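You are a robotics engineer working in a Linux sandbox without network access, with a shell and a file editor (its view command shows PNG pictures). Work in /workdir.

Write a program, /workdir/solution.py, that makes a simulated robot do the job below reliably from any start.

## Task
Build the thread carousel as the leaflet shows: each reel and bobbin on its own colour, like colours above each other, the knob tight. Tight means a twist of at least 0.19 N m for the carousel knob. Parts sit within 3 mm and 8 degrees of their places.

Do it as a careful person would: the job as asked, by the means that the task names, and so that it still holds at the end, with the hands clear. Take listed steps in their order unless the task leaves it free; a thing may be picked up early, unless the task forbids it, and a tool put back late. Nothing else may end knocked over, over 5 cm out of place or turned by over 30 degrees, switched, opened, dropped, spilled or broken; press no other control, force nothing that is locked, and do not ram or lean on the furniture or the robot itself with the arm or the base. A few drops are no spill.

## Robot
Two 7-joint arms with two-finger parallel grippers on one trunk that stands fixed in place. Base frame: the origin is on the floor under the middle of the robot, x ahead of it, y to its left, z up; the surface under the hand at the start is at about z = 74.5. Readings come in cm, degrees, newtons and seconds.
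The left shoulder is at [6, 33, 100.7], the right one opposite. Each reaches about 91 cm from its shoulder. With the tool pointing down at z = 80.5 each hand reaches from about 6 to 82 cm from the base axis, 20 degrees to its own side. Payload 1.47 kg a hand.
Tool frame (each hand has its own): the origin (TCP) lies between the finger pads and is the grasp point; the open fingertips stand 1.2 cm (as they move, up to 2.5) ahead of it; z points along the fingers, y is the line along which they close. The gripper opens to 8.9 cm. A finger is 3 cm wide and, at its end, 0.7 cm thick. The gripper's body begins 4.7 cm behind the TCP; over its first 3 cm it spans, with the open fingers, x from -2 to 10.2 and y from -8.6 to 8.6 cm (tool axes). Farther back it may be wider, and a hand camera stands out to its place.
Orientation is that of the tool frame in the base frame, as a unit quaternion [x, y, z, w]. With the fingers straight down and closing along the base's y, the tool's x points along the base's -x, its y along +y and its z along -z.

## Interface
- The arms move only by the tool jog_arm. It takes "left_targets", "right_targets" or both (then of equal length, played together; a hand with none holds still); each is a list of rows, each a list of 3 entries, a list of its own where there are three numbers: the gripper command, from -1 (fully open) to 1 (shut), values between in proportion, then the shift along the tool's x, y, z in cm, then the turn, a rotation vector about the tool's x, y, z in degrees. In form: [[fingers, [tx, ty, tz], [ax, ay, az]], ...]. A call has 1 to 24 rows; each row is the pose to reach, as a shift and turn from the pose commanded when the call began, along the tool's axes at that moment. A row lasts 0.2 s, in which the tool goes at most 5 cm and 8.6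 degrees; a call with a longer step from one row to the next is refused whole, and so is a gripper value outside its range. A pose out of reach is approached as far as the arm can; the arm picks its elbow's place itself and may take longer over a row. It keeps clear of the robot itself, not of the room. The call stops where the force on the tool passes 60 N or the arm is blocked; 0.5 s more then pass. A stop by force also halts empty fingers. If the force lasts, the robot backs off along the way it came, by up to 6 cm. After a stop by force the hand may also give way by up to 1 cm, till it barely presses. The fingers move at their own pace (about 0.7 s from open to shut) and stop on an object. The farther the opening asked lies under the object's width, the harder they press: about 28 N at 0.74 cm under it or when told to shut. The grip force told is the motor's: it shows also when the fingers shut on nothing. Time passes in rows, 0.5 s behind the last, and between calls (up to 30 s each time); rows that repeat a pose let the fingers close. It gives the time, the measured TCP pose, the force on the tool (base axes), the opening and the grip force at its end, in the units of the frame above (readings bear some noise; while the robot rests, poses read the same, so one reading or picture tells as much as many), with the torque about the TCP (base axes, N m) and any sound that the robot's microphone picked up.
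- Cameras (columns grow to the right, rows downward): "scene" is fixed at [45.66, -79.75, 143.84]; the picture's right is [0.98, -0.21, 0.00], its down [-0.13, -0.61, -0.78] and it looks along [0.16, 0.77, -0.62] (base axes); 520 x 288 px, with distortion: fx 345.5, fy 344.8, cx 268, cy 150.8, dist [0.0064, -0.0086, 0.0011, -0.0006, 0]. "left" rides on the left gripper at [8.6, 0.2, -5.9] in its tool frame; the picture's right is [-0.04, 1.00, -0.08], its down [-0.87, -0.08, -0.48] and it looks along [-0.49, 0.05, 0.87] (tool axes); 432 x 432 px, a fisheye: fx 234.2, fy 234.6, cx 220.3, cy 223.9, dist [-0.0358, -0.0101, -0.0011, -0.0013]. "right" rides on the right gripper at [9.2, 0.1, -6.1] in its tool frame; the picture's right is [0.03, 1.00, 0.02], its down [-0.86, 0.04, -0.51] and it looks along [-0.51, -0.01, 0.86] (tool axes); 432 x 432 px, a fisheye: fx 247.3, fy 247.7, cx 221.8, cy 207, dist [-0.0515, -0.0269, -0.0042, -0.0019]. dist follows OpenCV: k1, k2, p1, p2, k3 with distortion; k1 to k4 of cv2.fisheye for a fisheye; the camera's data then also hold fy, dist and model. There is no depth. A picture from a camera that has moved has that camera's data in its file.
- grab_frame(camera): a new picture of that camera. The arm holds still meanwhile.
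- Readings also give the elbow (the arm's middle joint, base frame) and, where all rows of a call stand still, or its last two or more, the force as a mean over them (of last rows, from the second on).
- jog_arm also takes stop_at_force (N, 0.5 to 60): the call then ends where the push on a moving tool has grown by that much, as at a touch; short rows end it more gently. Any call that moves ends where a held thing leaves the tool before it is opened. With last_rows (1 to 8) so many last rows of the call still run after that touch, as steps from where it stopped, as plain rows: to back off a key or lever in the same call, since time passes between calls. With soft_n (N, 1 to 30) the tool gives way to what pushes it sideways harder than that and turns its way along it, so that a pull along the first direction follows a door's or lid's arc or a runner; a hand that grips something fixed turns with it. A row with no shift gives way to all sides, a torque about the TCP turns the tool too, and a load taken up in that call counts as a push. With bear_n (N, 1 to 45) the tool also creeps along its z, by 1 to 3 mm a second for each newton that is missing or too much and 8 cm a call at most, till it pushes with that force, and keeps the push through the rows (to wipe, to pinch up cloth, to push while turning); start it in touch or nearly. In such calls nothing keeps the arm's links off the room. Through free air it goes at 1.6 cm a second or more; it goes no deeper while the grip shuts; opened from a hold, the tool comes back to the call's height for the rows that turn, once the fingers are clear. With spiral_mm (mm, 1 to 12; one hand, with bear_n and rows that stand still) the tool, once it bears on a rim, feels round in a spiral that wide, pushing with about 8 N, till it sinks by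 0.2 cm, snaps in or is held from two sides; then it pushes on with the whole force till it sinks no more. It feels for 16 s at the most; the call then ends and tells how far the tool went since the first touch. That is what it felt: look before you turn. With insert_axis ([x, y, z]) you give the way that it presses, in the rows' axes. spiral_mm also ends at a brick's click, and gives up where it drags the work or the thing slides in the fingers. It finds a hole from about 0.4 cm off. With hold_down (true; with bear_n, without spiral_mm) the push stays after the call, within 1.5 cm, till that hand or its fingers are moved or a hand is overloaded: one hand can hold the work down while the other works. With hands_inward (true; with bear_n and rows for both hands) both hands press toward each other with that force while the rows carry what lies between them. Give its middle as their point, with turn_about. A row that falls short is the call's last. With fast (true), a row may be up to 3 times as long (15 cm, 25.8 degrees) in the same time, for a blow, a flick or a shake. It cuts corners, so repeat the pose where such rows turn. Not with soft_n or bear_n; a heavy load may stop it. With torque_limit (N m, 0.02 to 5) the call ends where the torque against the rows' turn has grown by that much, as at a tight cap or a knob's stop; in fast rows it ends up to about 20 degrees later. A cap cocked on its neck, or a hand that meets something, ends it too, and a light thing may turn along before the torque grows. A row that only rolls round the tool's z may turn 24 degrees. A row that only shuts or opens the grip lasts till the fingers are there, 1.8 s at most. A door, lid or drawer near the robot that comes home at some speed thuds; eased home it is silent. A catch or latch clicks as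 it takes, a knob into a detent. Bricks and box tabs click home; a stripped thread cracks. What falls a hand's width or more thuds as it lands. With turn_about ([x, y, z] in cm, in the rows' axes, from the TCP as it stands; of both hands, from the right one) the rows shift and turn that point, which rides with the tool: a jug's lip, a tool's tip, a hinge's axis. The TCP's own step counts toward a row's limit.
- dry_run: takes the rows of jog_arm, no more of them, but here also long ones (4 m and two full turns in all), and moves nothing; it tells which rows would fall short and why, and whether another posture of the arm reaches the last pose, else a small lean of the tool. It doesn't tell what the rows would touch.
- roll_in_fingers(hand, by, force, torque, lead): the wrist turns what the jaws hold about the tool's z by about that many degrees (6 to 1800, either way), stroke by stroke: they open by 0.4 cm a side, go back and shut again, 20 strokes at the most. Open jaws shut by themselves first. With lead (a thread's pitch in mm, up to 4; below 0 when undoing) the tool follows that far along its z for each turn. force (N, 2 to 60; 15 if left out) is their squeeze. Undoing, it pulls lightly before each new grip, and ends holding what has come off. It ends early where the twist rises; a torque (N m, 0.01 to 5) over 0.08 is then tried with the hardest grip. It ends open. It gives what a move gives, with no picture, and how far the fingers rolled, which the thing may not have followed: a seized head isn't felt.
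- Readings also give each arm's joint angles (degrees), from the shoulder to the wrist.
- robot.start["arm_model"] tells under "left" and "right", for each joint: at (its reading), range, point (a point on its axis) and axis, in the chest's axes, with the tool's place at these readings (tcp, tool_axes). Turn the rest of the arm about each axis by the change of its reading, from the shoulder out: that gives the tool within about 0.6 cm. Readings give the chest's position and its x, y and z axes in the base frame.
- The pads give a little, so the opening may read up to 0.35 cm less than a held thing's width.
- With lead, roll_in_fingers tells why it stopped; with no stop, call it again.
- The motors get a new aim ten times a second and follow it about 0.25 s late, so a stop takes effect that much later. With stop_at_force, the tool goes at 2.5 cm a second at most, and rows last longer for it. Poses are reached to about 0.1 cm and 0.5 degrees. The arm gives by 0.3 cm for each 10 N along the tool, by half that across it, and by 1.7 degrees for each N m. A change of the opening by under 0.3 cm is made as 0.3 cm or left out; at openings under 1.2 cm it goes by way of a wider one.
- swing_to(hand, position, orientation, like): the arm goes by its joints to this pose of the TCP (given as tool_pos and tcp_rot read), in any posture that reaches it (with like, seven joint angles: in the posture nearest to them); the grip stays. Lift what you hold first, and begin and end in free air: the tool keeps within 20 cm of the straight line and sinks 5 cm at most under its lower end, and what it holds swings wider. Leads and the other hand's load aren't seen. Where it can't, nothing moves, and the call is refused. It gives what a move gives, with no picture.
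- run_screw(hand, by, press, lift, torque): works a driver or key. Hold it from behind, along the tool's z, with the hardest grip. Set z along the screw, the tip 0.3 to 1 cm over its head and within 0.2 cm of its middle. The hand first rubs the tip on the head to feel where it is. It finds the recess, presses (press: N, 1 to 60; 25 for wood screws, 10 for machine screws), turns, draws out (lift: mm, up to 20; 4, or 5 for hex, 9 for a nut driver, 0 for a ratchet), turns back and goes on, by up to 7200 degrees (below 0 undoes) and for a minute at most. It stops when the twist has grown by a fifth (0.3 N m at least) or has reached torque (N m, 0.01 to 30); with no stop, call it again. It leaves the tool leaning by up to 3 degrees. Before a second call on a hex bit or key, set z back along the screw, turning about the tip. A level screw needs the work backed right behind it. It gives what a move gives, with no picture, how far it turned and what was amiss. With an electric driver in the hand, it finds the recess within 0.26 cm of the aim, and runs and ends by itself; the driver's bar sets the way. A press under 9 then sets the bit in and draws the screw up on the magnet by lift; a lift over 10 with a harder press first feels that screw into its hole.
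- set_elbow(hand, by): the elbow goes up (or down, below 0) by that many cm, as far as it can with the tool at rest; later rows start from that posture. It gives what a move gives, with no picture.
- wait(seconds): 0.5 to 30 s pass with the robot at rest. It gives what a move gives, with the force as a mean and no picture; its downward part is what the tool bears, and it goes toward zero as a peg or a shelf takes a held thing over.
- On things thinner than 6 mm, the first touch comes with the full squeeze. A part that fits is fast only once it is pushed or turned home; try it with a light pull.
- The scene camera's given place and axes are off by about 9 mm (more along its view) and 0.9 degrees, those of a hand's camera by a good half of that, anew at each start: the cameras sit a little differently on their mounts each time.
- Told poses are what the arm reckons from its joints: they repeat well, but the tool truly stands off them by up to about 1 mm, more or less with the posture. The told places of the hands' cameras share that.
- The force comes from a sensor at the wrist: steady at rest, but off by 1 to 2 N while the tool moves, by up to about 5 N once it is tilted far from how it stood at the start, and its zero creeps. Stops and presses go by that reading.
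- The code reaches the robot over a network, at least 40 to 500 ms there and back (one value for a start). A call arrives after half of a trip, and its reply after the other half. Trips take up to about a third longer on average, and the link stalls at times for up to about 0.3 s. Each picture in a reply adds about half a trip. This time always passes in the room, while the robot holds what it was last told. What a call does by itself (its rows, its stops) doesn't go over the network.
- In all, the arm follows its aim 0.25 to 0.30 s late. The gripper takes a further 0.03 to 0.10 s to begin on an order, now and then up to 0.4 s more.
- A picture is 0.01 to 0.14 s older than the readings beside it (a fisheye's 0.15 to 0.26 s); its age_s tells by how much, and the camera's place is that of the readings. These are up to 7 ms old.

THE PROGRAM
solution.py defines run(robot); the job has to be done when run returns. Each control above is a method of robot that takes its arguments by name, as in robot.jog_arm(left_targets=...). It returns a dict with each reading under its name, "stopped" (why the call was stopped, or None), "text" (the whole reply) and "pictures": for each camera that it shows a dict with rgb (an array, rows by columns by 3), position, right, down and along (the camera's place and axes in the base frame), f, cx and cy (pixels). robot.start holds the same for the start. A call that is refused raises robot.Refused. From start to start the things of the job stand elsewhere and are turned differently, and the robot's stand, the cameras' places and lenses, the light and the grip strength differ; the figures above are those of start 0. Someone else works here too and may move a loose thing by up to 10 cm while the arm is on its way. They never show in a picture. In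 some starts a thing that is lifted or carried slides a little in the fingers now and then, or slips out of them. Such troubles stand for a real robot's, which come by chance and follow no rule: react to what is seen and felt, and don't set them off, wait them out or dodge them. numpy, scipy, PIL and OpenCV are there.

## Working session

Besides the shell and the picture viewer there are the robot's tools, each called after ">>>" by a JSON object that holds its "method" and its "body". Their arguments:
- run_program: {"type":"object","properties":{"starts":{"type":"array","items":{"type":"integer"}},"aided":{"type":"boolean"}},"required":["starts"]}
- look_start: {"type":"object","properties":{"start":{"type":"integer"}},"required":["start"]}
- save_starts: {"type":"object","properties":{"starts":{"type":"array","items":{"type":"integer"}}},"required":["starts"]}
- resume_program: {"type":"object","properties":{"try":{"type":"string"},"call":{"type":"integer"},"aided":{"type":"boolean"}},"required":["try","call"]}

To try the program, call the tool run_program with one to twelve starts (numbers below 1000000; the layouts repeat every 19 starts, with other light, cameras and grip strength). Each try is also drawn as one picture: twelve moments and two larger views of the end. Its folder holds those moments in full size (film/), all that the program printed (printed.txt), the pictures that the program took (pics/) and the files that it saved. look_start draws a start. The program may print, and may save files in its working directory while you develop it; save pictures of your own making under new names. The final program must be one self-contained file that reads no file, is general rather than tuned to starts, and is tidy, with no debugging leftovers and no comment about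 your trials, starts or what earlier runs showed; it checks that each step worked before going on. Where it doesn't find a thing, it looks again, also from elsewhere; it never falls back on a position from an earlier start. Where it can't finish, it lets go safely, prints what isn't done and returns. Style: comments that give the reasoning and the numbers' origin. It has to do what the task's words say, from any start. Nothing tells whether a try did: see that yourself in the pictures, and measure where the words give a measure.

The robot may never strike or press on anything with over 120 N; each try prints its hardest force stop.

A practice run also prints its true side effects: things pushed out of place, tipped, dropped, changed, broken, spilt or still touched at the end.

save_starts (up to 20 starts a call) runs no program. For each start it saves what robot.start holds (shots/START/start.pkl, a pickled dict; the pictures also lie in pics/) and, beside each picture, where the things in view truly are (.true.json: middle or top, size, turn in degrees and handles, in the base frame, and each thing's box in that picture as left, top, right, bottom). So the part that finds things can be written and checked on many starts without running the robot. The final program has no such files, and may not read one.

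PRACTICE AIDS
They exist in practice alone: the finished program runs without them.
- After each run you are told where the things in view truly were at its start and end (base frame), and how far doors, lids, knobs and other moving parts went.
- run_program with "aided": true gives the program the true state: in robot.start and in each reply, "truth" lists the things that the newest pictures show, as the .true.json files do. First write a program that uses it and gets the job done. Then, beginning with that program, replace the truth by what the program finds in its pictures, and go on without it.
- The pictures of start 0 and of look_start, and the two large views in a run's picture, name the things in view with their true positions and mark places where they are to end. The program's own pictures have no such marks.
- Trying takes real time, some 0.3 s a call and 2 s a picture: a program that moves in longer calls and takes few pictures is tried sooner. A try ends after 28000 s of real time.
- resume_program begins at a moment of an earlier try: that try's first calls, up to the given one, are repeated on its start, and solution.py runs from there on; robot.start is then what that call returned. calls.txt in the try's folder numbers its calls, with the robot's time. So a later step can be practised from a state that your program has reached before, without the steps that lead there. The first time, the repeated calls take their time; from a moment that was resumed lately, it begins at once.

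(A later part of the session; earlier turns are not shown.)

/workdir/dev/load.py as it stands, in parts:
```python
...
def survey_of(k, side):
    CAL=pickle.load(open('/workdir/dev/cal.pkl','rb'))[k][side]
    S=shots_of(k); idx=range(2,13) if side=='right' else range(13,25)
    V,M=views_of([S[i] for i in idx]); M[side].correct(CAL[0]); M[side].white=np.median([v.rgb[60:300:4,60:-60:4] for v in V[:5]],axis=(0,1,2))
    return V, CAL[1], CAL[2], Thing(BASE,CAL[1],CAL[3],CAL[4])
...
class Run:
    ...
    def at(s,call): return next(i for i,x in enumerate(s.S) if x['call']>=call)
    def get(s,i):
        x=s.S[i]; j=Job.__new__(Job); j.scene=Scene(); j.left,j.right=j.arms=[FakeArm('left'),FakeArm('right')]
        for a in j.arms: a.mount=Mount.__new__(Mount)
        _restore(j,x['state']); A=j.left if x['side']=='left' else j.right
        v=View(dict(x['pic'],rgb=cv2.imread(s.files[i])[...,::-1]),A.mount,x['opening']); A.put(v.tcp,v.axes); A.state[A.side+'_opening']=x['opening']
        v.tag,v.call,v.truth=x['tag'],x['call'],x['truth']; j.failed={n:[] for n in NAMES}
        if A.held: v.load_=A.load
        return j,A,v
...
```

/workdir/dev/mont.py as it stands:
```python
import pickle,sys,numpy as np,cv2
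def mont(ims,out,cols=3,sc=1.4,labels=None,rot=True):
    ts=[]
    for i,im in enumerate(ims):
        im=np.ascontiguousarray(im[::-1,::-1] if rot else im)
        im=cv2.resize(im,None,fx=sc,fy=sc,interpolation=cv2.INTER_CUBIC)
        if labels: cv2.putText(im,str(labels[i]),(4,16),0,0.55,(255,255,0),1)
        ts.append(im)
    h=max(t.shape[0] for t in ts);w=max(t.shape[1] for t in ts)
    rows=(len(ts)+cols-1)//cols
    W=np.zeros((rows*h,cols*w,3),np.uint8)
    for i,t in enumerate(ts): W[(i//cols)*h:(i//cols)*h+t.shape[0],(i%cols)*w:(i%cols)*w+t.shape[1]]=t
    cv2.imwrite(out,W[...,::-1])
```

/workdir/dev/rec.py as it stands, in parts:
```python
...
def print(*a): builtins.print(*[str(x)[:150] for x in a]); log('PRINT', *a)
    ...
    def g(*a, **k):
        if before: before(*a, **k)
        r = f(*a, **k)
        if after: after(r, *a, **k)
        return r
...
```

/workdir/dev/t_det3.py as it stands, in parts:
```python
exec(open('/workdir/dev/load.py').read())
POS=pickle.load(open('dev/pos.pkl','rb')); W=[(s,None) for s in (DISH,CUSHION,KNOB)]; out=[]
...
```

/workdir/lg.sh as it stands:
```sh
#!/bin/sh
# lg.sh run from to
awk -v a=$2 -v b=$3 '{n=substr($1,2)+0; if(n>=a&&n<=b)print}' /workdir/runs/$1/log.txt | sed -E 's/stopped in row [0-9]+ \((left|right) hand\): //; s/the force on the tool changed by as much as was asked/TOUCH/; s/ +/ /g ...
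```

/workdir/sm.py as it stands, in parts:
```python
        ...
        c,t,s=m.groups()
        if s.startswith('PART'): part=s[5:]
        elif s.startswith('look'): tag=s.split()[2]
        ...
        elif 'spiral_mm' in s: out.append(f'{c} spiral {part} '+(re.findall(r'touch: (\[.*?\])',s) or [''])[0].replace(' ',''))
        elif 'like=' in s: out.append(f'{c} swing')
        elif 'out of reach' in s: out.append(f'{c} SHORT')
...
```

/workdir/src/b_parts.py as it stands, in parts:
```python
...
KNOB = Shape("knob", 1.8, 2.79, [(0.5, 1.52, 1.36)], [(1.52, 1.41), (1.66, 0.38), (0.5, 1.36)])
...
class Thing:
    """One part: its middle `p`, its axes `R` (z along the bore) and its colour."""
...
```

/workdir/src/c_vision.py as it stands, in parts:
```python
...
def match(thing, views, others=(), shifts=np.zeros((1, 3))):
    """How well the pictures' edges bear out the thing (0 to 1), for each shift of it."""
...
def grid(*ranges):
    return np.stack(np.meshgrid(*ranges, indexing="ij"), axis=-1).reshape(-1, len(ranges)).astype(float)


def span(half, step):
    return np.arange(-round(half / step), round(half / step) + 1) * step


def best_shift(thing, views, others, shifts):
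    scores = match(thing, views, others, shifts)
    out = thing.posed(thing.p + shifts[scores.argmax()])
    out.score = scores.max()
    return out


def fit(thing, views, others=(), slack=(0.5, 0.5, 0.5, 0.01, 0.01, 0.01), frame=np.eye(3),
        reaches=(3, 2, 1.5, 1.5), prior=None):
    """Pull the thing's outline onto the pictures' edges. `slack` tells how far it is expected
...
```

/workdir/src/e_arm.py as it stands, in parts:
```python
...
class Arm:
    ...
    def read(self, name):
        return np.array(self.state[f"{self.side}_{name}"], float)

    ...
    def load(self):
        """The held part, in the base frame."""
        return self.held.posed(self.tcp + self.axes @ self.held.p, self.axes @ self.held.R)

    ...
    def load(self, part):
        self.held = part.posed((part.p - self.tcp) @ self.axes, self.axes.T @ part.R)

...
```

>>> {"method": "run_program", "body": {"starts": [2,13,6,8], "aided": true}}

```text
start 2: the program ran to its end; ended at 1392 s after 706 calls; force stops 3, the hardest at 90 N; side effects: tc right was pushed out of place; picture: runs/013_start2/film.png
truly, at the start (base frame, cm): carousel base middle [65.4, -10.2, 82.0], turned 34.0 degrees; orange cotton reel middle [68.6, 21.6, 77.3], turned -19.0 degrees; orange machine bobbin middle [48.8, 20.0, 74.8], turned -35.0 degrees; purple cotton reel middle [61.7, 15.3, 77.3], turned 54.0 degrees; purple machine bobbin middle [65.7, 30.4, 75.6], turned 161.0 degrees; yellow cotton reel middle [55.0, 32.8, 76.5], turned 174.0 degrees; yellow machine bobbin middle [56.3, 13.8, 75.6], turned -123.0 degrees; green cotton reel middle [66.8, 16.3, 77.3], turned -58.0 degrees; green machine bobbin middle [61.4, 21.3, 75.6], turned 75.0 degrees; blue cotton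 reel middle [75.6, 28.2, 77.3], turned -67.0 degrees; blue machine bobbin middle [64.7, 26.3, 75.6], turned -93.0 degrees; red cotton reel middle [72.0, 4.8, 75.7], turned 6.0 degrees; red machine bobbin middle [53.9, 23.8, 75.6], turned 75.0 degrees; black cotton reel middle [61.7, 32.3, 76.5], turned 12.0 degrees; black machine bobbin middle [53.0, 17.6, 75.6], turned -98.0 degrees; wooden spacer middle [66.8, 10.2, 78.9], turned -175.0 degrees
truly, at the end (base frame, cm): carousel base middle [52.9, -36.6, 82.3], turned 75.0 degrees; orange machine bobbin middle [57.1, -37.8, 85.4], turned -57.0 degrees; purple cotton reel middle [57.7, -33.3, 78.5], turned 152.0 degrees; purple machine bobbin middle [56.4, -33.9, 85.3], turned 119.0 degrees; yellow cotton reel middle [53.3, -31.0, 78.3], turned -85.0 degrees; yellow machine bobbin middle [52.9, -32.0, 85.1], turned -25.0 degrees; green cotton reel middle [48.7, -32.9, 78.1], turned 4.0 degrees; green machine bobbin middle [49.2, -33.5, 84.9], turned -67.0 degrees; blue cotton reel middle [47.4, -37.8, 78.1], turned -156.0 degrees; blue machine bobbin middle [48.1, -37.3, 84.9], turned 81.0 degrees; red cotton reel middle [50.3, -41.8, 78.3], turned -131.0 degrees; red machine bobbin middle [50.5, -40.5, 85.1], turned -84.0 degrees; black cotton reel middle [55.3, -42.0, 78.6], turned -51.0 degrees; black machine bobbin middle [54.4, -40.7, 85.3], turned -127.0 degrees; wooden spacer middle [53.0, -36.7, 80.0], turned -154.0 degrees; bobbin deck middle [52.7, -36.6, 85.1], turned 74.0 degrees
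The knob: it does not go on
Setting down: the way was blocked: stopped in row 9 (right hand): the force on the tool passed its limit at 64 N (the readings are from after the stop
Setting down: the way was blocked: stopped in row 9 (right hand): the force on the tool passed its limit at 74 N (the readings are from after the stop
Setting down: the way was blocked: stopped in row 5 (right hand): the force on the tool passed its limit at 90 N (the readings are from after the stop
The knob: it is no longer there
The knob: it was not found
The knob: it was not found
The knob: it was not found
The knob: it was not found
The knob: it was not found
The knob: it was not found
Stopped: the knob could not be fitted.
Not fitted: knob.
real 2148 cpu 150

start 13: the program ran to its end; ended at 1145 s after 397 calls; force stops 0; side effects: none; picture: runs/013_start13/film.png
truly, at the start (base frame, cm): carousel base middle [55.4, -1.8, 81.8], turned 90.0 degrees; orange cotton reel middle [57.9, 30.7, 77.2], turned 106.0 degrees; orange machine bobbin middle [51.8, 30.5, 75.6], turned -62.0 degrees; green cotton reel middle [60.6, 21.0, 77.2], turned 124.0 degrees; green machine bobbin middle [46.5, 30.4, 75.6], turned 174.0 degrees; yellow cotton reel middle [69.5, 8.6, 76.5], turned 25.0 degrees; yellow machine bobbin middle [62.7, 13.7, 75.6], turned -32.0 degrees; blue cotton reel middle [53.0, 16.5, 77.2], turned -93.0 degrees; blue machine bobbin middle [43.5, 24.9, 74.8], turned 113.0 degrees; purple cotton reel middle [61.8, 27.5, 77.2], turned 171.0 degrees; purple machine bobbin middle [51.4, 21.5, 75.6], turned 114.0 degrees; red cotton reel middle [71.9, 23.9, 76.5], turned -47.0 degrees; red machine bobbin middle [57.2, 27.8, 75.6], turned 88.0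 degrees; black cotton reel middle [71.0, 15.8, 76.8], turned 103.0 degrees; black machine bobbin middle [48.2, 20.8, 75.6], turned 160.0 degrees; wooden spacer middle [65.0, 32.0, 78.8], turned -118.0 degrees
truly, at the end (base frame, cm): carousel base middle [45.8, -2.9, 81.8], turned 51.0 degrees; orange cotton reel middle [50.1, -6.5, 78.0], turned 1.0 degrees; orange machine bobbin middle [49.1, -5.7, 84.6], turned -92.0 degrees; green cotton reel middle [51.2, -1.8, 78.0], turned -98.0 degrees; green machine bobbin middle [50.0, -2.0, 84.6], turned 161.0 degrees; yellow machine bobbin middle [47.6, 1.0, 84.6], turned 2.0 degrees; blue machine bobbin middle [43.8, 1.0, 84.6], turned -129.0 degrees; purple cotton reel middle [40.3, -1.6, 78.0], turned 21.0 degrees; purple machine bobbin middle [41.4, -2.0, 84.6], turned -128.0 degrees; red cotton reel middle [41.3, -6.4, 78.0], turned -84.0 degrees; red machine bobbin middle [42.2, -5.6, 84.6], turned -16.0 degrees; black cotton reel middle [45.7, -8.5, 78.0], turned 74.0 degrees; black machine bobbin middle [45.7, -7.3, 84.6], turned -50.0 degrees; wooden spacer middle [45.8, -3.0, 79.6], turned -115.0 degrees; bobbin deck middle [45.7, -2.9, 84.6], turned 51.0 degrees; brass dish middle [45.7, -3.0, 86.3], turned 4.0 degrees
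The yellow reel: it is no longer there
The black reel: it slipped out
The carousel is built.
real 1912 cpu 91

start 6: the program ran to its end; ended at 1181 s after 467 calls; force stops 0; side effects: none; picture: runs/013_start6/film.png
truly, at the start (base frame, cm): carousel base middle [61.4, -7.8, 82.1], turned 98.0 degrees; red cotton reel middle [75.5, 16.3, 77.5], turned 43.0 degrees; red machine bobbin middle [52.8, 19.8, 75.9], turned 56.0 degrees; green cotton reel middle [65.5, 30.4, 77.5], turned 66.0 degrees; green machine bobbin middle [54.8, 29.6, 75.9], turned 3.0 degrees; yellow cotton reel middle [50.7, 14.3, 76.8], turned 53.0 degrees; yellow machine bobbin middle [54.6, 15.2, 75.9], turned -82.0 degrees; blue cotton reel middle [60.3, 18.7, 77.5], turned 62.0 degrees; blue machine bobbin middle [61.6, 27.0, 75.9], turned -140.0 degrees; orange cotton reel middle [66.1, 17.5, 77.5], turned -42.0 degrees; orange machine bobbin middle [58.1, 10.6, 75.9], turned 84.0 degrees; purple cotton reel middle [64.6, 22.8, 77.5], turned -56.0 degrees; purple machine bobbin middle [60.9, 30.4, 75.9], turned -56.0 degrees; black cotton reel middle [72.9, 33.7, 77.5], turned 118.0 degrees; black machine bobbin middle [68.9, 28.8, 75.9], turned -35.0 degrees; wooden spacer middle [79.3, 21.1, 78.3], turned 118.0 degrees
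truly, at the end (base frame, cm): carousel base middle [42.7, -2.3, 82.1], turned 97.0 degrees; red cotton reel middle [48.3, -1.7, 78.3], turned -55.0 degrees; red machine bobbin middle [47.1, -1.7, 84.9], turned 27.0 degrees; green cotton reel middle [45.7, 2.4, 78.3], turned -118.0 degrees; green machine bobbin middle [45.1, 1.4, 84.9], turned 32.0 degrees; yellow cotton reel middle [40.9, 3.0, 78.3], turned 166.0 degrees; yellow machine bobbin middle [41.2, 1.8, 84.9], turned -81.0 degrees; blue cotton reel middle [37.5, -0.5, 78.3], turned -180.0 degrees; blue machine bobbin middle [38.6, -0.9, 84.9], turned 124.0 degrees; orange cotton reel middle [38.1, -5.3, 78.3], turned -97.0 degrees; orange machine bobbin middle [39.0, -4.7, 84.9], turned -44.0 degrees; purple cotton reel middle [42.2, -7.9, 78.3], turned -90.0 degrees; purple machine bobbin middle [42.3, -6.7, 84.9], turned -4.0 degrees; black cotton reel middle [46.8, -6.3, 78.3], turned -125.0 degrees; black machine bobbin middle [45.9, -5.4, 84.9], turned -127.0 degrees; wooden spacer middle [42.8, -2.3, 79.9], turned 119.0 degrees
The knob: it does not go on
Setting down: it slipped out
The knob: it sits askew in the jaws
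The knob: it is no longer there
The knob: it is no longer there
The knob: it is no longer there
The knob: it is no longer there
The knob: it is no longer there
The knob: it is no longer there
Stopped: the knob could not be fitted.
Not fitted: knob.
real 2038 cpu 89

start 8: the program ran to its end; ended at 978 s after 485 calls; force stops 3, the hardest at 74 N; side effects: none; picture: runs/013_start8/film.png
truly, at the start (base frame, cm): carousel base middle [62.2, 11.4, 82.2], turned 40.0 degrees; green cotton reel middle [67.7, 48.6, 77.5], turned 61.0 degrees; green machine bobbin middle [52.4, 44.8, 75.9], turned -113.0 degrees; red cotton reel middle [74.7, 40.0, 76.7], turned 126.0 degrees; red machine bobbin middle [58.6, 31.6, 75.9], turned 99.0 degrees; yellow cotton reel middle [75.8, 27.0, 76.7], turned -2.0 degrees; yellow machine bobbin middle [58.7, 41.7, 75.9], turned -88.0 degrees; orange cotton reel middle [56.4, 35.8, 77.5], turned -130.0 degrees; orange machine bobbin middle [47.9, 26.3, 75.1], turned -2.0 degrees; purple cotton reel middle [63.9, 35.6, 77.5], turned 148.0 degrees; purple machine bobbin middle [49.4, 42.4, 75.9], turned 51.0 degrees; blue cotton reel middle [58.7, 48.3, 77.5], turned -70.0 degrees; blue machine bobbin middle [54.8, 40.6, 75.9], turned 158.0 degrees; black cotton reel middle [77.1, 33.2, 76.0], turned -73.0 degrees; black machine bobbin middle [51.6, 39.4, 75.9], turned 49.0 degrees; wooden spacer middle [67.7, 31.3, 79.1], turned 99.0 degrees
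truly, at the end (base frame, cm): carousel base middle [53.7, -26.7, 82.2], turned 47.0 degrees; green cotton reel middle [57.9, -30.5, 78.3], turned -174.0 degrees; green machine bobbin middle [57.1, -29.6, 85.0], turned -155.0 degrees; red cotton reel middle [59.4, -25.8, 78.3], turned 35.0 degrees; red machine bobbin middle [58.2, -25.9, 85.0], turned 144.0 degrees; yellow cotton reel middle [56.6, -21.7, 78.3], turned -43.0 degrees; yellow machine bobbin middle [56.0, -22.7, 85.0], turned 109.0 degrees; orange cotton reel middle [51.7, -21.3, 78.3], turned -15.0 degrees; orange machine bobbin middle [52.1, -22.4, 85.0], turned 101.0 degrees; purple cotton reel middle [48.3, -25.0, 78.3], turned 82.0 degrees; purple machine bobbin middle [49.4, -25.3, 85.0], turned -41.0 degrees; blue cotton reel middle [49.0, -29.9, 78.3], turned 87.0 degrees; blue machine bobbin middle [50.0, -29.1, 85.0], turned 31.0 degrees; black cotton reel middle [53.3, -32.3, 78.3], turned 173.0 degrees; black machine bobbin middle [53.4, -31.1, 85.0], turned 76.0 degrees; wooden spacer middle [53.7, -26.7, 79.9], turned 84.0 degrees
The knob: the fingers met something
The knob: it is no longer there
The knob: the carousel was not seen
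Setting down: the way was blocked: stopped in row 12 (right hand): the force on the tool passed its limit at 69 N (the readings are from after the sto
Setting down: the way was blocked: stopped in row 6 (right hand): the force on the tool passed its limit at 74 N (the readings are from after the stop
Setting down: the way was blocked: stopped in row 5 (right hand): the force on the tool passed its limit at 70 N (the readings are from after the stop
The knob: the fingers met something
The knob: it is no longer there
The knob: there is no room for the fingers
The knob: there is no room for the fingers
The knob: there is no room for the fingers
Stopped: the knob could not be fitted.
Not fitted: knob.
real 1348 cpu 109
```

```bash
cd /workdir; for r in 013_start13 013_start6; do N=$(grep "PART knob" runs/$r/log.txt | head -1 | sed -E 's/\[([0-9]+) .*/\1/'); ./lg.sh $r $N $((N+22)) | grep -v "look " | cut -c1-190; done
```

```text
[368] track deck 1 sc 0.79 moved [0.01 -0.03 0.] 0.0 at [45.74 -2.92 84.58] tilt 0.0
[368] track cushion 1 sc 0.57 moved [0.09 -0.07 0.] 0.0 at [45.83 -2.99 87.36] tilt 0.0
[368] PART knob
[369] r pick.travel [45.83 -35.3 83.43] h-30 l0 w4.56 F [-0.1 0.7 0.2] 
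[370] track knob 1 sc 0.69 moved [0.05 -0.09 -0.] -0.0 at [45.9 -35.41 75.22] tilt 0.0
[371] r pick.lower [45.92 -35.43 77.32] h-30 l0 w4.56 F [-0.1 0.8 0.1] 
[372] track knob 1 sc 0.45 moved [0.08 -0.03 -0.] 0.0 at [45.99 -35.44 75.22] tilt 0.0
[372] track knob 2 sc 0.54 moved [-0. -0. -0.] 0.0 at [45.9 -35.42 75.22] tilt 0.0
[373] r pick.jaws [45.94 -35.41 77.33] h-30 l0 w2.76 F [0.1 0.7 0.3] 
[374] r insert.travel [45.72 -2.88 97.44] h-30 l0 w2.76 F [-0.1 0.6 0.1] 
[375] load sc 0.45 [-0.03 0.01 2.11] at [45.69 -2.87 95.33] tilt 0.1 | sc 0.61 [-0.35 -0.01 2.41] at [45.42 -2.68 95.03] tilt 0.1
[375] track deck 1 sc 0.81 moved [-0. 0.05 0.] -0.1 at [45.73 -2.87 84.58] tilt 0.0
[376] r insert.move [45.8 -2.91 93.54] h-30 l0 w2.76 F [0. 0.6 0.1] 
[377] load sc 0.45 [-0.12 0.01 2.11] at [45.69 -2.86 91.43] tilt 0.1 | sc 0.62 [-0.53 -0. 2.51] at [45.34 -2.63 91.03] tilt 0.1
[377] track deck 2 sc 0.81 moved [0. -0.02 0.] -0.0 at [45.74 -2.88 84.58] tilt 0.0
[378] r insert.move [45.77 -3. 92.9] h-30 l0 w2.76 F [0. 0.8 -0.1] 
[379] r push_home.lower [45.98 -2.88 92.45] h-30 l0 w2.76 F [-0.1 0.7 0.4] TOUCH
[380] r push_home.press [45.99 -2.86 92.45] h-30 l0 w2.76 F [0. -0.4 5.] bear_n=5 soft_n=2 
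[381] r push_home.press [45.78 -2.93 91.95] h-30 l0 w2.76 F [0.8 1.2 0.4] bear_n=5 spiral_mm=3 the right tool went since the first touch: [-0.2, -0.09, -0.53] | it sank and bears again, or i
[382] r push_home.press [45.78 -2.93 91.94] h-30 l0 w2.76 F [-1.9 -0.6 5.7] bear_n=5 soft_n=2 
[383] r push_home.press [45.76 -2.92 91.94] h-29 l1 w2.73 F [2.1 2.7 4.8] bear_n=5 spiral_mm=3 the right tool went since the first touch: [-0.02, 0.01, 0.0]
[384] r insert.move [45.64 -3.03 93.17] h-29 l1 w2.73 F [0.1 0.8 0.3] 
[385] r insert.move [45.91 -2.98 93.58] h-30 l0 w2.73 F [-0.1 0.6 0.] 
[386] load sc 0.41 [0.02 0.06 2.11] at [45.9 -3.03 91.47] tilt 0.3 | sc 0.62 [-0.41 0.02 2.51] at [45.55 -2.77 91.07] tilt 0.3
[386] track deck 2 sc 0.79 moved [0. -0.02 0.] -0.1 at [45.74 -2.91 84.58] tilt 0.0
[387] r insert.move [46.13 -3.11 93.34] h-30 l0 w2.73 F [-0.1 0.7 0.2] 
[388] r push_home.lower [46.08 -3.08 92.49] h-30 l0 w2.73 F [-0.1 0.7 0.5] TOUCH
[389] r push_home.press [46.12 -3.05 92.49] h-30 l0 w2.73 F [0.7 1. 4.1] bear_n=5 soft_n=2 
[390] r push_home.press [45.78 -2.93 91.95] h-30 l0 w2.73 F [0.7 0.6 0.7] Tz -0.02 bear_n=5 spiral_mm=3 the right tool went since the first touch: [-0.35, 0.1, -0.53] | it sank and bears aga
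[331] track deck 1 sc 0.86 moved [0.02 0. 0.] 0.0 at [45.79 -2.1 84.88] tilt 0.0
[331] track cushion 1 sc 0.70 moved [-0.1 -0.02 -0.] 0.0 at [45.7 -2.13 87.66] tilt 0.0
[331] PART knob
[332] r pick.travel [55.63 -22.32 88.33] h3 l0 w4.61 F [0.6 1. 0.6] Tz -0.02 
[333] r pick.travel [64.19 -39.94 83.64] h-157 l0 w4.61 F [0.6 0.8 0.7] Tz -0.02 
[334] track knob 1 sc 0.42 moved [0.01 -0.06 -0.] -0.0 at [64.15 -40.03 76.29] tilt 0.0
[335] r pick.lower [64.17 -40.05 78.46] h-158 l0 w4.61 F [0.6 0.8 1.] Tz -0.02 
[336] track knob 1 sc 0.38 moved [-0. 0.06 -0.] -0.0 at [64.14 -39.97 76.29] tilt 0.0
[336] track knob 2 sc 0.38 moved [0.01 0.02 -0.] -0.0 at [64.15 -40. 76.29] tilt 0.0
[337] r pick.jaws [64.17 -40.05 78.47] h-158 l0 w2.73 F [0.7 0.8 1.1] Tz -0.02 
[338] r insert.travel [54.75 -20.71 88.37] h19 l0 w2.73 F [0.8 0.8 0.6] Tz -0.02 
[339] r insert.travel [45.78 -2.06 97.77] h-173 l0 w2.73 F [0.8 0.7 0.6] Tz -0.02 
[340] load sc 0.36 [0.06 0.11 2.18] at [45.7 -1.96 95.59] tilt 0.5 | sc 0.51 [-0.39 0.03 2.58] at [46.16 -1.98 95.19] tilt 0.5
[340] track deck 1 sc 0.92 moved [0. 0.02 0.] -0.0 at [45.79 -2.08 84.88] tilt 0.0
[341] r insert.move [45.89 -2.19 94.04] h-173 l0 w2.73 F [0.6 0.9 0.6] 
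[342] load sc 0.34 [0.06 0.1 2.18] at [45.83 -2.09 91.86] tilt 0.2 | sc 0.46 [-0.37 0.07 2.58] at [46.27 -2.07 91.46] tilt 0.2
[342] track deck 2 sc 0.93 moved [0. -0. 0.] -0.0 at [45.8 -2.08 84.88] tilt 0.0
[343] r insert.move [45.8 -2.21 93.25] h-173 l0 w2.73 F [0.7 0.9 0.7] Tz -0.02 
[344] r push_home.lower [45.92 -2.08 92.85] h-173 l1 w2.73 F [0.8 0.8 1.2] Tz -0.02 TOUCH
[345] r push_home.press [45.95 -2.05 92.85] h-173 l1 w2.73 F [1.2 0.6 5.8] bear_n=5 soft_n=2 
[346] r push_home.press [45.41 -1.78 92.42] h-174 l1 w2.73 F [0.4 5.7 4.4] bear_n=5 spiral_mm=3 the right tool went since the first touch: [-0.54, 0.26, -0.45]
[347] r push_home.press [45.41 -1.78 92.42] h-173 l1 w2.73 F [-2. 0.7 6.6] Tz -0.04 bear_n=5 soft_n=2 
[348] r push_home.press [44.7 -1.46 92.4] h-173 l1 w2.73 F [-1.4 -3.4 7.5] Tz -0.02 bear_n=5 spiral_mm=3 the right tool went since the first touch: [-0.71, 0.34, -0.01]
[349] r insert.move [44.66 -1.28 93.71] h-173 l1 w2.73 F [0.9 0.8 0.7] Tz -0.02 
[350] r insert.move [45.82 -2.18 93.93] h-173 l0 w2.73 F [0.8 0.9 0.6] Tz -0.03 
[351] load sc 0.37 [0. 0.01 2.18] at [45.82 -2.16 91.75] tilt 0.3 | sc 0.46 [-0.43 0.05 2.58] at [46.24 -2.06 91.35] tilt 0.3
[351] track deck 2 sc 0.49 moved [0. 0. 0.] 0.0 at [45.8 -2.08 84.88] tilt 0.0
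[351] track deck 1 sc 0.58 moved [-0.03 -0.02 0.] -0.3 at [44.46 -1.5 84.88] tilt 0.0
[352] r insert.travel [44.41 -1.54 97.8] h-173 l0 w2.73 F [0.9 0.9 0.7] Tz -0.03 
[353] load sc 0.37 [-0. -0.03 2.18] at [44.44 -1.57 95.62] tilt 0.2 | sc 0.51 [-0.41 0.03 2.58] at [44.83 -1.46 95.22] tilt 0.2
[353] track deck 1 sc 0.93 moved [0. -0.02 0.] -0.0 at [44.46 -1.52 84.88] tilt 0.0
```

View /workdir/runs/013_start2/film.png

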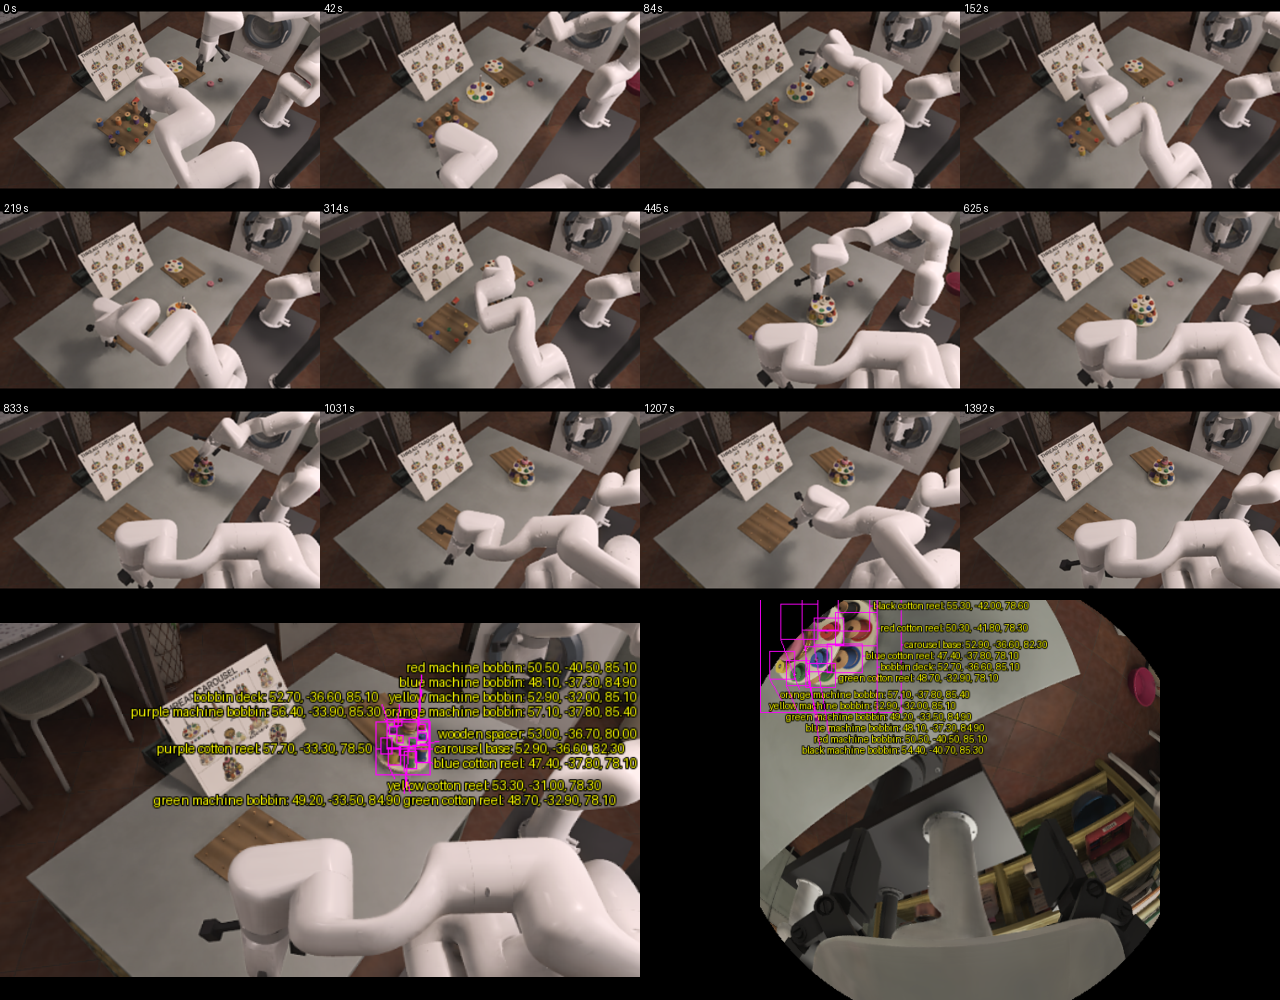

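```bash
cd /workdir && ./lg.sh 013_start13 391 398 | cut -c1-200 | grep -v "look "; for r in 013_start2 013_start8; do echo $r; N=$(grep "PART knob" runs/$r/log.txt | head -1 | sed -E 's/\[([0-9]+) .*/\1/'); ./lg.sh $r $N $((N+62)) | grep -v "look \|track deck\|look_from" | sed -E 's/the right tool went since the first touch//; s/ \| sc.*//; s/ at \[.*//' | cut -c1-150 | awk '{print} /passed its/{exit}' | head -48; done
```

```text
[391] r fit_part.tighten [45.75 -2.93 91.68] h-120 l1 w4.12 F [-0.1 0.7 0.4] hand=right by=1800 torque=0.26 lead=1.25 fingers rolled: 990.0 | strokes: 7
[392] r fit_part.tighten [45.79 -2.86 91.35] h-120 l1 w4.12 F [-0.2 0.7 0.3] hand=right by=1800 torque=0.26 lead=1.25 fingers rolled: 1080.0 | strokes: 7
[393] r fit_part.tighten [45.75 -2.92 91.19] h-17 l1 w4.12 F [-0.2 0.8 0.3] hand=right by=1800 torque=0.26 lead=1.25 fingers rolled: 300.0 | strokes: 4 | stopped: the twist at the wrist rose to the to
[394] r let_go.jaws [45.74 -2.91 91.19] h-17 l1 w3.44 F [-0.2 0.7 0.3] 
[395] r let_go.move [45.74 -2.92 95.21] h-17 l1 w3.44 F [-0.3 0.6 0.4] 
[396] track deck 1 sc 0.84 moved [0.02 -0.01 0.] -0.1 at [45.75 -2.92 84.58] tilt 0.0
[396] track knob 1 sc 0.54 moved [-0.03 -0.01 -0.] 0.0 at [45.73 -2.92 88.86] tilt 0.0
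[397] r run.park [29.93 -45.99 104.38] h-83 l0 w3.44 F [-0.1 0.7 0.3] 
[397] PRINT The carousel is built.
013_start2
[340] track cushion 1 sc 0.56 moved [-0.1 -0.1 0.] -0.0
[340] PART knob
[341] r pick.travel [42.23 -41.5 83.16] h-112 l0 w4.66 F [-0.5 0.9 -0.2] Tz 0.02 
[342] track knob 1 sc 0.53 moved [0.05 -0.06 -0.] 0.0
[343] r pick.lower [42.14 -41.42 77.43] h-112 l0 w4.66 F [0.2 1. -0.3] Tz 0.02 
[344] track knob 1 sc 0.43 moved [0.01 0.01 -0.] -0.0
[344] track knob 2 sc 0.48 moved [0.01 0.01 -0.] 0.0
[345] r pick.jaws [42.14 -41.42 77.44] h-112 l0 w2.89 F [0.1 1. -0.1] Tz 0.02 
[346] r insert.travel [45.94 -4.4 97.93] h-112 l0 w2.89 F [-0.1 0.7 -0.6] 
[347] load sc 0.51 [-0. -0.05 2.27]
[348] r insert.move [45.81 -4.47 94.18] h-112 l0 w2.89 F [-0.4 0.7 -0.5] Tz 0.02 
[349] load sc 0.43 [0.14 -0.01 2.27]
[350] r insert.move [45.94 -4.43 93.47] h-112 l1 w2.89 F [0. 0.9 -0.5] 
[351] r push_home.lower [45.83 -4.37 92.92] h-112 l0 w2.89 F [-0.2 0.4 0.] TOUCH
[352] r push_home.press [45.84 -4.39 92.69] h-112 l0 w2.89 F [0.3 -0.6 -0.5] Tz 0.03 bear_n=5 soft_n=2 
[353] r push_home.press [45.85 -4.44 92.51] h-110 l0 w2.89 F [-4.8 -5. 7.5] Tz 0.02 bear_n=5 spiral_mm=3 : [0.01, -0.01, -0.01]
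[354] r push_home.press [45.85 -4.44 92.51] h-110 l0 w2.89 F [0.8 -0.3 5.1] Tz 0.03 bear_n=5 soft_n=2 
[355] r push_home.press [45.84 -4.46 92.51] h-111 l1 w2.89 F [0.4 1.1 -0.2] bear_n=5 spiral_mm=3 : [-0.01, -0.01, 0.0] | it sank and bears again, or i
[356] r insert.move [45.81 -4.47 94.22] h-111 l1 w2.85 F [0. 0.8 -0.4] 
[357] r insert.move [45.88 -4.4 94.2] h-112 l0 w2.85 F [-0.1 0.6 -0.3] 
[358] load sc 0.49 [0.05 0.08 2.27]
[359] r insert.move [45.96 -4.47 93.48] h-112 l0 w2.85 F [-0.1 0.5 -0.3] Tz 0.02 
[360] r push_home.lower [45.91 -4.46 92.91] h-112 l0 w2.85 F [-0.7 0.5 0.] Tz 0.02 TOUCH
[361] r push_home.press [45.87 -4.42 92.52] h-112 l0 w2.85 F [-1.2 1.8 -1.2] Tz 0.03 bear_n=5 soft_n=2 
[362] r push_home.press [45.84 -4.43 92.5] h-114 l1 w2.85 F [4.6 -1.4 5.1] Tz 0.03 bear_n=5 spiral_mm=3 : [-0.02, -0.01, -0.02]
[363] r push_home.press [45.85 -4.43 92.5] h-114 l1 w2.85 F [1. -0.6 4.5] Tz 0.03 bear_n=5 soft_n=2 
[364] r push_home.press [45.86 -4.44 92.49] h-117 l1 w2.85 F [0.4 -0.6 2.4] Tz 0.04 bear_n=5 spiral_mm=3 : [0.01, -0.01, -0.01]
[365] r insert.move [45.6 -4.5 93.06] h-117 l0 w2.85 F [0.8 1.1 -22.2] Tz 0.02 
[366] r insert.move [46.14 -4.39 95.22] h-112 l0 w2.85 F [0.1 0.5 -22.1] 
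[367] load sc 0.44 [0.12 0.02 2.27]
[368] r insert.move [45.83 -4.33 94.17] h-112 l0 w2.85 F [-0.1 0.7 -22.1] 
[369] load sc 0.45 [0.07 -0.03 2.27]
[370] r insert.move [45.93 -4.42 93.55] h-112 l0 w2.85 F [0.1 0.9 -22.1] 
[371] r push_home.lower [45.93 -4.48 92.5] h-112 l0 w2.85 F [0.5 1.2 -17.1] Tz 0.04 TOUCH
[372] r push_home.press [45.93 -4.47 92.5] h-112 l0 w2.85 F [-1.1 0. -17.8] bear_n=5 soft_n=2 
[373] r push_home.press [46.05 -4.54 92.63] h-111 l1 w2.85 F [0.3 -1.7 -15.3] Tz 0.05 bear_n=5 spiral_mm=3 : [0.14, -0.1, 0.13]
[374] r insert.move [46.02 -4.61 93.7] h-112 l0 w2.85 F [0.4 0.8 -22.3] 
[375] r insert.move [45.86 -4.39 94.17] h-112 l0 w2.85 F [0. 0.7 -22.2] 
[376] load sc 0.43 [0.12 0.02 2.27]
[377] r insert.move [45.91 -4.34 93.53] h-112 l0 w2.85 F [0.1 0.4 -22.2] Tz 0.02 
[378] r push_home.lower [45.95 -4.58 92.65] h-112 l0 w2.85 F [0.6 -2. -16.6] Tz 0.02 TOUCH
[379] r push_home.press [46. -4.58 92.64] h-112 l1 w2.85 F [0.5 -0.8 -18.6] Tz 0.05 bear_n=5 soft_n=2 
[380] r push_home.press [45.93 -4.71 92.72] h-115 l1 w2.81 F [3.4 0.9 -17.1] Tz 0.03 bear_n=5 spiral_mm=3 : [-0.09, -0.15, 0.06]
[381] r insert.move [45.7 -4.78 93.72] h-115 l1 w2.81 F [0.2 0.8 -22.3] Tz 0.02 
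[381] PRINT The knob: it does not go on
[382] r set_down.travel [48.2 -20.51 92.48] h-114 l3 w2.81 F [1.6 -2.1 -27.] stops so far: 1, the hardest at 64 N | the force on the tool passed its l
013_start8
[339] track cushion 1 sc 0.59 moved [0.07 0.04 0.] -0.0
[339] PART knob
[340] l pick.travel [85.61 2.96 83.38] h-81 l44 w3.96 F [-0.6 0.5 0.] Tz 0.03 
[341] track knob 1 sc 0.37 moved [-0.44 -0.29 -0.] -0.7
[342] l pick.lower [85.14 2.53 81.53] h-81 l44 w3.96 F [-1.2 0.4 1.1] TOUCH
[343] l pick.move [85.17 2.57 81.69] h-81 l44 w3.96 F [-0.4 0.4 0.2] Tz 0.02 
[343] PRINT The knob: the fingers met something
[343] PART knob
[344] l travel.park [32.15 44.17 103.37] h-35 l2 w3.96 F [0. 0. 0.2] 
[345] l travel.park [29.99 46.01 104.52] h-33 l0 w3.96 F [0.2 0.4 0.2] 
[346] r pick.travel [83.37 -0.3 84.34] h30 l54 w4.63 F [0.3 -1.1 2.] Tz 0.15 
[347] r pick.travel [85.52 2.03 83.45] h29 l57 w4.63 F [0. -1.4 1.6] Tz 0.18 
[348] track knob 1 sc 0.22 moved [0.65 0.25 -0.01] -0.6
[348] PRINT The knob: it is no longer there
[348] PART knob
[356] found knob NOT
[368] found knob 0.53 [52.83 -22.47 75.38]
[369] r pick.travel [52.94 -22.53 83.41] h30 l0 w4.61 F [-0.2 -1. 0.] Tz 0.03 
[370] track knob 1 sc 0.72 moved [0.19 -0.09 -0.] -0.0
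[371] r pick.lower [53.05 -22.58 77.62] h30 l0 w4.61 F [-0.4 -0.9 -0.1] Tz 0.02 
[372] track knob 1 sc 0.53 moved [-0.03 0.06 -0.] -0.0
[372] track knob 2 sc 0.60 moved [-0.01 0.01 -0.] -0.0
[373] r pick.jaws [53.06 -22.58 77.63] h30 l0 w2.84 F [-0.5 -0.9 0.1] Tz 0.02 
[374] r insert.travel [44.63 2.86 97.87] h30 l0 w2.84 F [-0.4 -0.9 -0.2] 
[375] load sc 0.47 [-0.12 -0.1 2.24]
[376] r insert.move [44.72 2.76 94.2] h30 l0 w2.84 F [-0.4 -0.9 -0.2] Tz 0.02 
[377] load sc 0.52 [-0.06 -0.09 2.24]
[378] r insert.move [44.7 2.81 93.58] h30 l1 w2.84 F [-0.3 -0.8 0.1] Tz 0.02 
[379] r push_home.lower [44.6 2.89 92.52] h30 l0 w2.84 F [-0.9 1.4 0.2] Tz 0.02 TOUCH
[380] r push_home.press [44.6 2.89 92.52] h30 l0 w2.84 F [-2.7 -1.2 5.4] Tz 0.03 bear_n=5 soft_n=2 
[381] r push_home.press [44.53 2.82 92.52] h30 l0 w2.84 F [-1.7 -0.5 1.1] Tz 0.02 bear_n=5 spiral_mm=3 : [-0.07, -0.04, 0.0] | it sank and bears again
[382] r insert.move [44.49 2.79 93.99] h30 l0 w2.84 F [-0.3 -1. -0.2] Tz 0.02 
[383] r insert.move [44.81 2.79 94.34] h30 l0 w2.84 F [-0.6 -0.9 -0.1] Tz 0.02 
[384] load sc 0.46 [-0.08 -0.09 2.24]
[385] r insert.travel [44.4 2.28 98.1] h30 l0 w2.84 F [-0.1 -0.7 -0.2] 
[386] load sc 0.45 [-0.06 -0.08 2.24]
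[387] r insert.move [44.3 2.23 94.23] h30 l0 w2.84 F [-0.5 -0.9 -0.2] 
[388] load sc 0.48 [-0.06 -0.07 2.24]
[389] r insert.move [44.44 2.23 93.51] h30 l0 w2.84 F [-0.3 -0.9 -0.2] Tz 0.02 
[390] r push_home.lower [44.26 2.34 92.53] h30 l0 w2.84 F [-1.3 1.8 0.4] Tz 0.03 TOUCH
[391] r push_home.press [44.26 2.34 92.53] h30 l0 w2.84 F [-2.9 -1.5 5.7] Tz 0.03 bear_n=5 soft_n=2 
[392] r push_home.press [44.05 2.36 92.5] h28 l1 w2.84 F [-1.7 5.9 4.9] Tz 0.02 bear_n=5 spiral_mm=3 : [-0.22, 0.03, -0.01]
[393] r insert.move [43.99 1.71 92.83] h28 l0 w2.84 F [-0.8 -0.8 -20.9] 
[394] r insert.move [44.55 2.35 95.2] h30 l0 w2.84 F [-0.3 -0.7 -20.9] 
[395] load sc 0.43 [-0.06 -0.08 2.24]
[395] PRINT The knob: the carousel was not seen
[396] r set_down.travel [51.72 -20.96 91.13] h31 l4 w2.72 F [0.7 1.9 -12.7] Tz -0.02 stops so far: 1, the hardest at 69 N | the force on the tool pass
[396] PRINT Setting down: the way was blocked: the force on the tool passed its limit at 69 N (the readings are from after the stop); the commanded po
```

```bash
cd /workdir && sed -i "s/        elif 'like=' in s/        elif 'soft_n' in s: out.append(f'{c} soft {part}')\n        elif 'like=' in s/; s/if s.startswith('PART'): part=s\[5:\]/if s.startswith('PART'): part=s[5:]\n        elif ' NOT' in s: out.append(f'{c} {s}')/" sm.py; python sm.py 013_start2 013_start13 013_start6 013_start8 | sed -E 's/\| [0-9]+ (soft|spiral|weak) knob.*//'; grep -E "found (knob|dish|cush|deck)" runs/013_start8/log.txt | head -8 | cut -c1-100; grep -B1 -A1 "like=" runs/013_start2/log.txt | cut -c1-170 | head -12
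```

```text
013_start2 1392s: 52 swing | 176 down red reel | 206 soft deck | 209 weak base is_s 0.34 
013_start13 1145s: 65 swing | 156 weak yellow reel pick 0.06 | 156!The yellow reel: it is no longer there | 187 down black reel | 195!The black reel: it slipped out | 231 soft deck | 232 spiral deck [0.02,-0.04,0.0] | 235 weak base is_s 0.4 | 338 swing | 364 soft cushion | 365 spiral cushion [0.07,-0.16,-3.21] 
013_start6 1180s: 54 swing | 200 weak base is_s 0.28 | 311 soft dish | 312 spiral dish [-0.2,0.06,-3.59] 
013_start8 978s: 38 swing | 67 swing | 178 down black reel | 210 weak base is_s 0.38 
[29 52s]  found deck 0.76 [ 69.36 -18.69  76.56] at [ 69.36 -18.69  76.56] tilt 0.1
[29 52s]  found dish 0.53 [61.92 -4.1  75.81] at [61.92 -4.1  75.81] tilt 0.0
[29 52s]  found cushion 0.45 [ 52.16 -11.88  75.59] at [ 52.16 -11.88  75.59] tilt 0.0
[29 52s]  found knob 0.46 [87.19  3.1  76.66] at [87.19  3.1  76.66] tilt 37.7
[356 719s]  found knob NOT
[368 740s]  found knob 0.53 [ 52.83 -22.47  75.38] at [ 52.83 -22.47  75.38] tilt 0.0
[409 825s]  found knob NOT
[423 846s]  found knob 0.46 [87.35  3.16 76.57] at [87.35  3.16 76.57] tilt 37.3
[51 104s]    l travel.untangle [ 45.94  18.04 108.24] h-21 l0 w8.88 F [ 0.2 -0.7  0.7] Tz 0.0 J122,29,-118,108,25,87,-22 
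[52 107s]    l travel.untangle [ 45.99  18.02 108.22] h-20 l0 w8.88 F [-0.1 -0.9  0.4] Tz 0.0 J21,-10,0,109,0,81,0 hand=left position=[46.0, 18.0, 108.24335403468429] lik
[53 110s]    l look_from.travel [40.62 35.19 95.4 ] h4 l14 w8.88 F [-0.3 -0.8 -0.6] Tz 0.03 J7,-35,-10,154,-8,46,7 
--
[671 1326s]    r travel.untangle [ 45.99 -17.98 108.27] h21 l0 w8.88 F [0.3 0.1 0. ] Tz 0.0 J122,28,-118,108,25,87,-22 stops so far: 3, the hardest at 90 N
[672 1329s]    r travel.untangle [ 45.96 -18.04 108.23] h21 l0 w8.88 F [0.  0.5 0. ] Tz 0.0 J21,-10,0,109,0,81,0 hand=right position=[46.0, -18.0, 108.24335403468429] lik
[673 1332s]    r look_from.travel [ 37.69 -38.85  96.08] h-10 l12 w8.88 F [0.3 0.5 0. ] Tz 0.0 J2,-40,-12,155,-10,53,8 stops so far: 3, the hardest at 90 N
```

```bash
cd /workdir && ./lg.sh 013_start8 0 29 | grep -v "look " | cut -c1-100; cat > dev/t_s8.py <<'E'
exec(open('/workdir/dev/load.py').read())
R=Run('013_start8'); CAL=pickle.load(open('dev/cal.pkl','rb'))[8]
idx=[i for i,x in enumerate(R.S) if x['call']<=29 and 'scan' in x['tag']]
G=[R.get(i) for i in idx]; V=[g[2] for g in G]; S=G[-1][0].scene
print(V[0].mount.error,S.scale,S.table,S.base.p,'old',CAL['right'][:4])
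j=R.get(R.at(100))[0]; print(j.left.mount.error,j.scene.scale,j.scene.table,'old',CAL['left'][:3])
t=Thing(KNOB,S.scale,[52.9,-22.5,75.4]); f=fit(best_shift(t,V,(),grid(*[span(.3,.1)]*3)),V); print(f.p,f.score,[round(match(f,[v])[0],2) for v in V])
for i in range(7): print([t['centre'] for t in R.S[i]['truth'] if 'base' in t['name']],end='')
E
python dev/t_s8.py
```

```text
[1] l travel.park [29.93 45.97 104.43] h159 l0 w8.88 F [0.2 -0.3 -0.3] 
[2] r look_from.travel [57.67 -5.88 100.2] h27 l32 w8.88 F [0.3 -0.4 1.1] Tz 0.04 
[4] r look_from.travel [60.96 8.37 94.88] h-91 l0 w8.88 F [0.2 -0.2 0.2] 
[6] r look_from.travel [56.41 13.59 93.87] h-17 l25 w8.88 F [-0.1 -0.3 1.] Tz 0.03 
[8] r look_from.travel [50.93 3.33 94.51] h39 l45 w8.88 F [0.7 -0.3 1.6] Tz 0.08 
[10] r look_from.travel [60.44 11.14 105.05] h39 l15 w8.88 F [0. 0. 0.2] 
[12] r look_from.travel [61.94 5.24 93.94] h94 l25 w8.88 F [0.8 -0.2 0.3] Tz 0.05 
[14] r look_from.travel [58.94 11.02 94.75] h168 l0 w8.88 F [-0.2 0. 0.] 
[16] r look_from.travel [69.24 -22.5 93.69] h9 l32 w8.88 F [0.2 -0.1 1.2] Tz 0.03 
[18] r look_from.travel [70.19 -39.18 93.77] h-6 l32 w8.88 F [-0.1 -0.3 0.9] Tz 0.04 
[20] r look_from.travel [54.57 -42.5 94.12] h-12 l27 w8.88 F [0. 0.1 0.8] 
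[22] r look_from.travel [37.18 -38.18 96.1] h-10 l12 w8.88 F [0.2 -0.1 0.5] 
[24] r look_from.travel [37.4 -23.81 95.9] h16 l13 w8.88 F [0.1 -0.1 0.5] Tz 0.02 
[26] r look_from.travel [54.34 -24.63 94.2] h9 l27 w8.88 F [0. -0.4 1.2] Tz 0.05 
[28] r look_from.travel [51.17 -8.27 93.94] h28 l29 w8.88 F [0.2 -0.3 1.] Tz 0.03 
[29] found deck 0.76 [69.36 -18.69 76.56] at [69.36 -18.69 76.56] tilt 0.1
[29] found dish 0.53 [61.92 -4.1 75.81] at [61.92 -4.1 75.81] tilt 0.0
[29] found cushion 0.45 [52.16 -11.88 75.59] at [52.16 -11.88 75.59] tilt 0.0
[29] found knob 0.46 [87.19 3.1 76.66] at [87.19 3.1 76.66] tilt 37.7
[ 0.56 -0.09 -0.35  0.04 -0.22  0.74] 1.0183341387395453 74.47750943388138 [62.19 11.43 82.17] old (array([ 0.56, -0.1 , -0.38,  0.07, -0.17,  0.09]), np.float64(1.0162043553187938), np.float64(74.55111030642048), array([62.13, 11.44, 82.22]))
[-0.01  0.09 -0.51 -0.32 -0.    0.74] 1.0189662979675118 74.47042354874645 old (array([-0.07,  0.08, -0.32, -0.28,  0.11,  0.61]), np.float64(1.013216683794242), np.float64(74.445343602053))
[ 53.11 -22.42  75.42] 0.41824191776256475 [np.float64(0.38), np.float64(0.33), np.float64(0.56), np.float64(0.23), np.float64(0.29), np.float64(0.7), np.float64(0.35)]
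[[62.2, 11.4, 82.2]][[62.2, 11.4, 82.2]][[62.2, 11.4, 82.2]][[62.2, 11.4, 82.2]][[62.2, 11.4, 82.2]][[62.2, 11.4, 82.2]][[62.2, 11.4, 82.2]]
```

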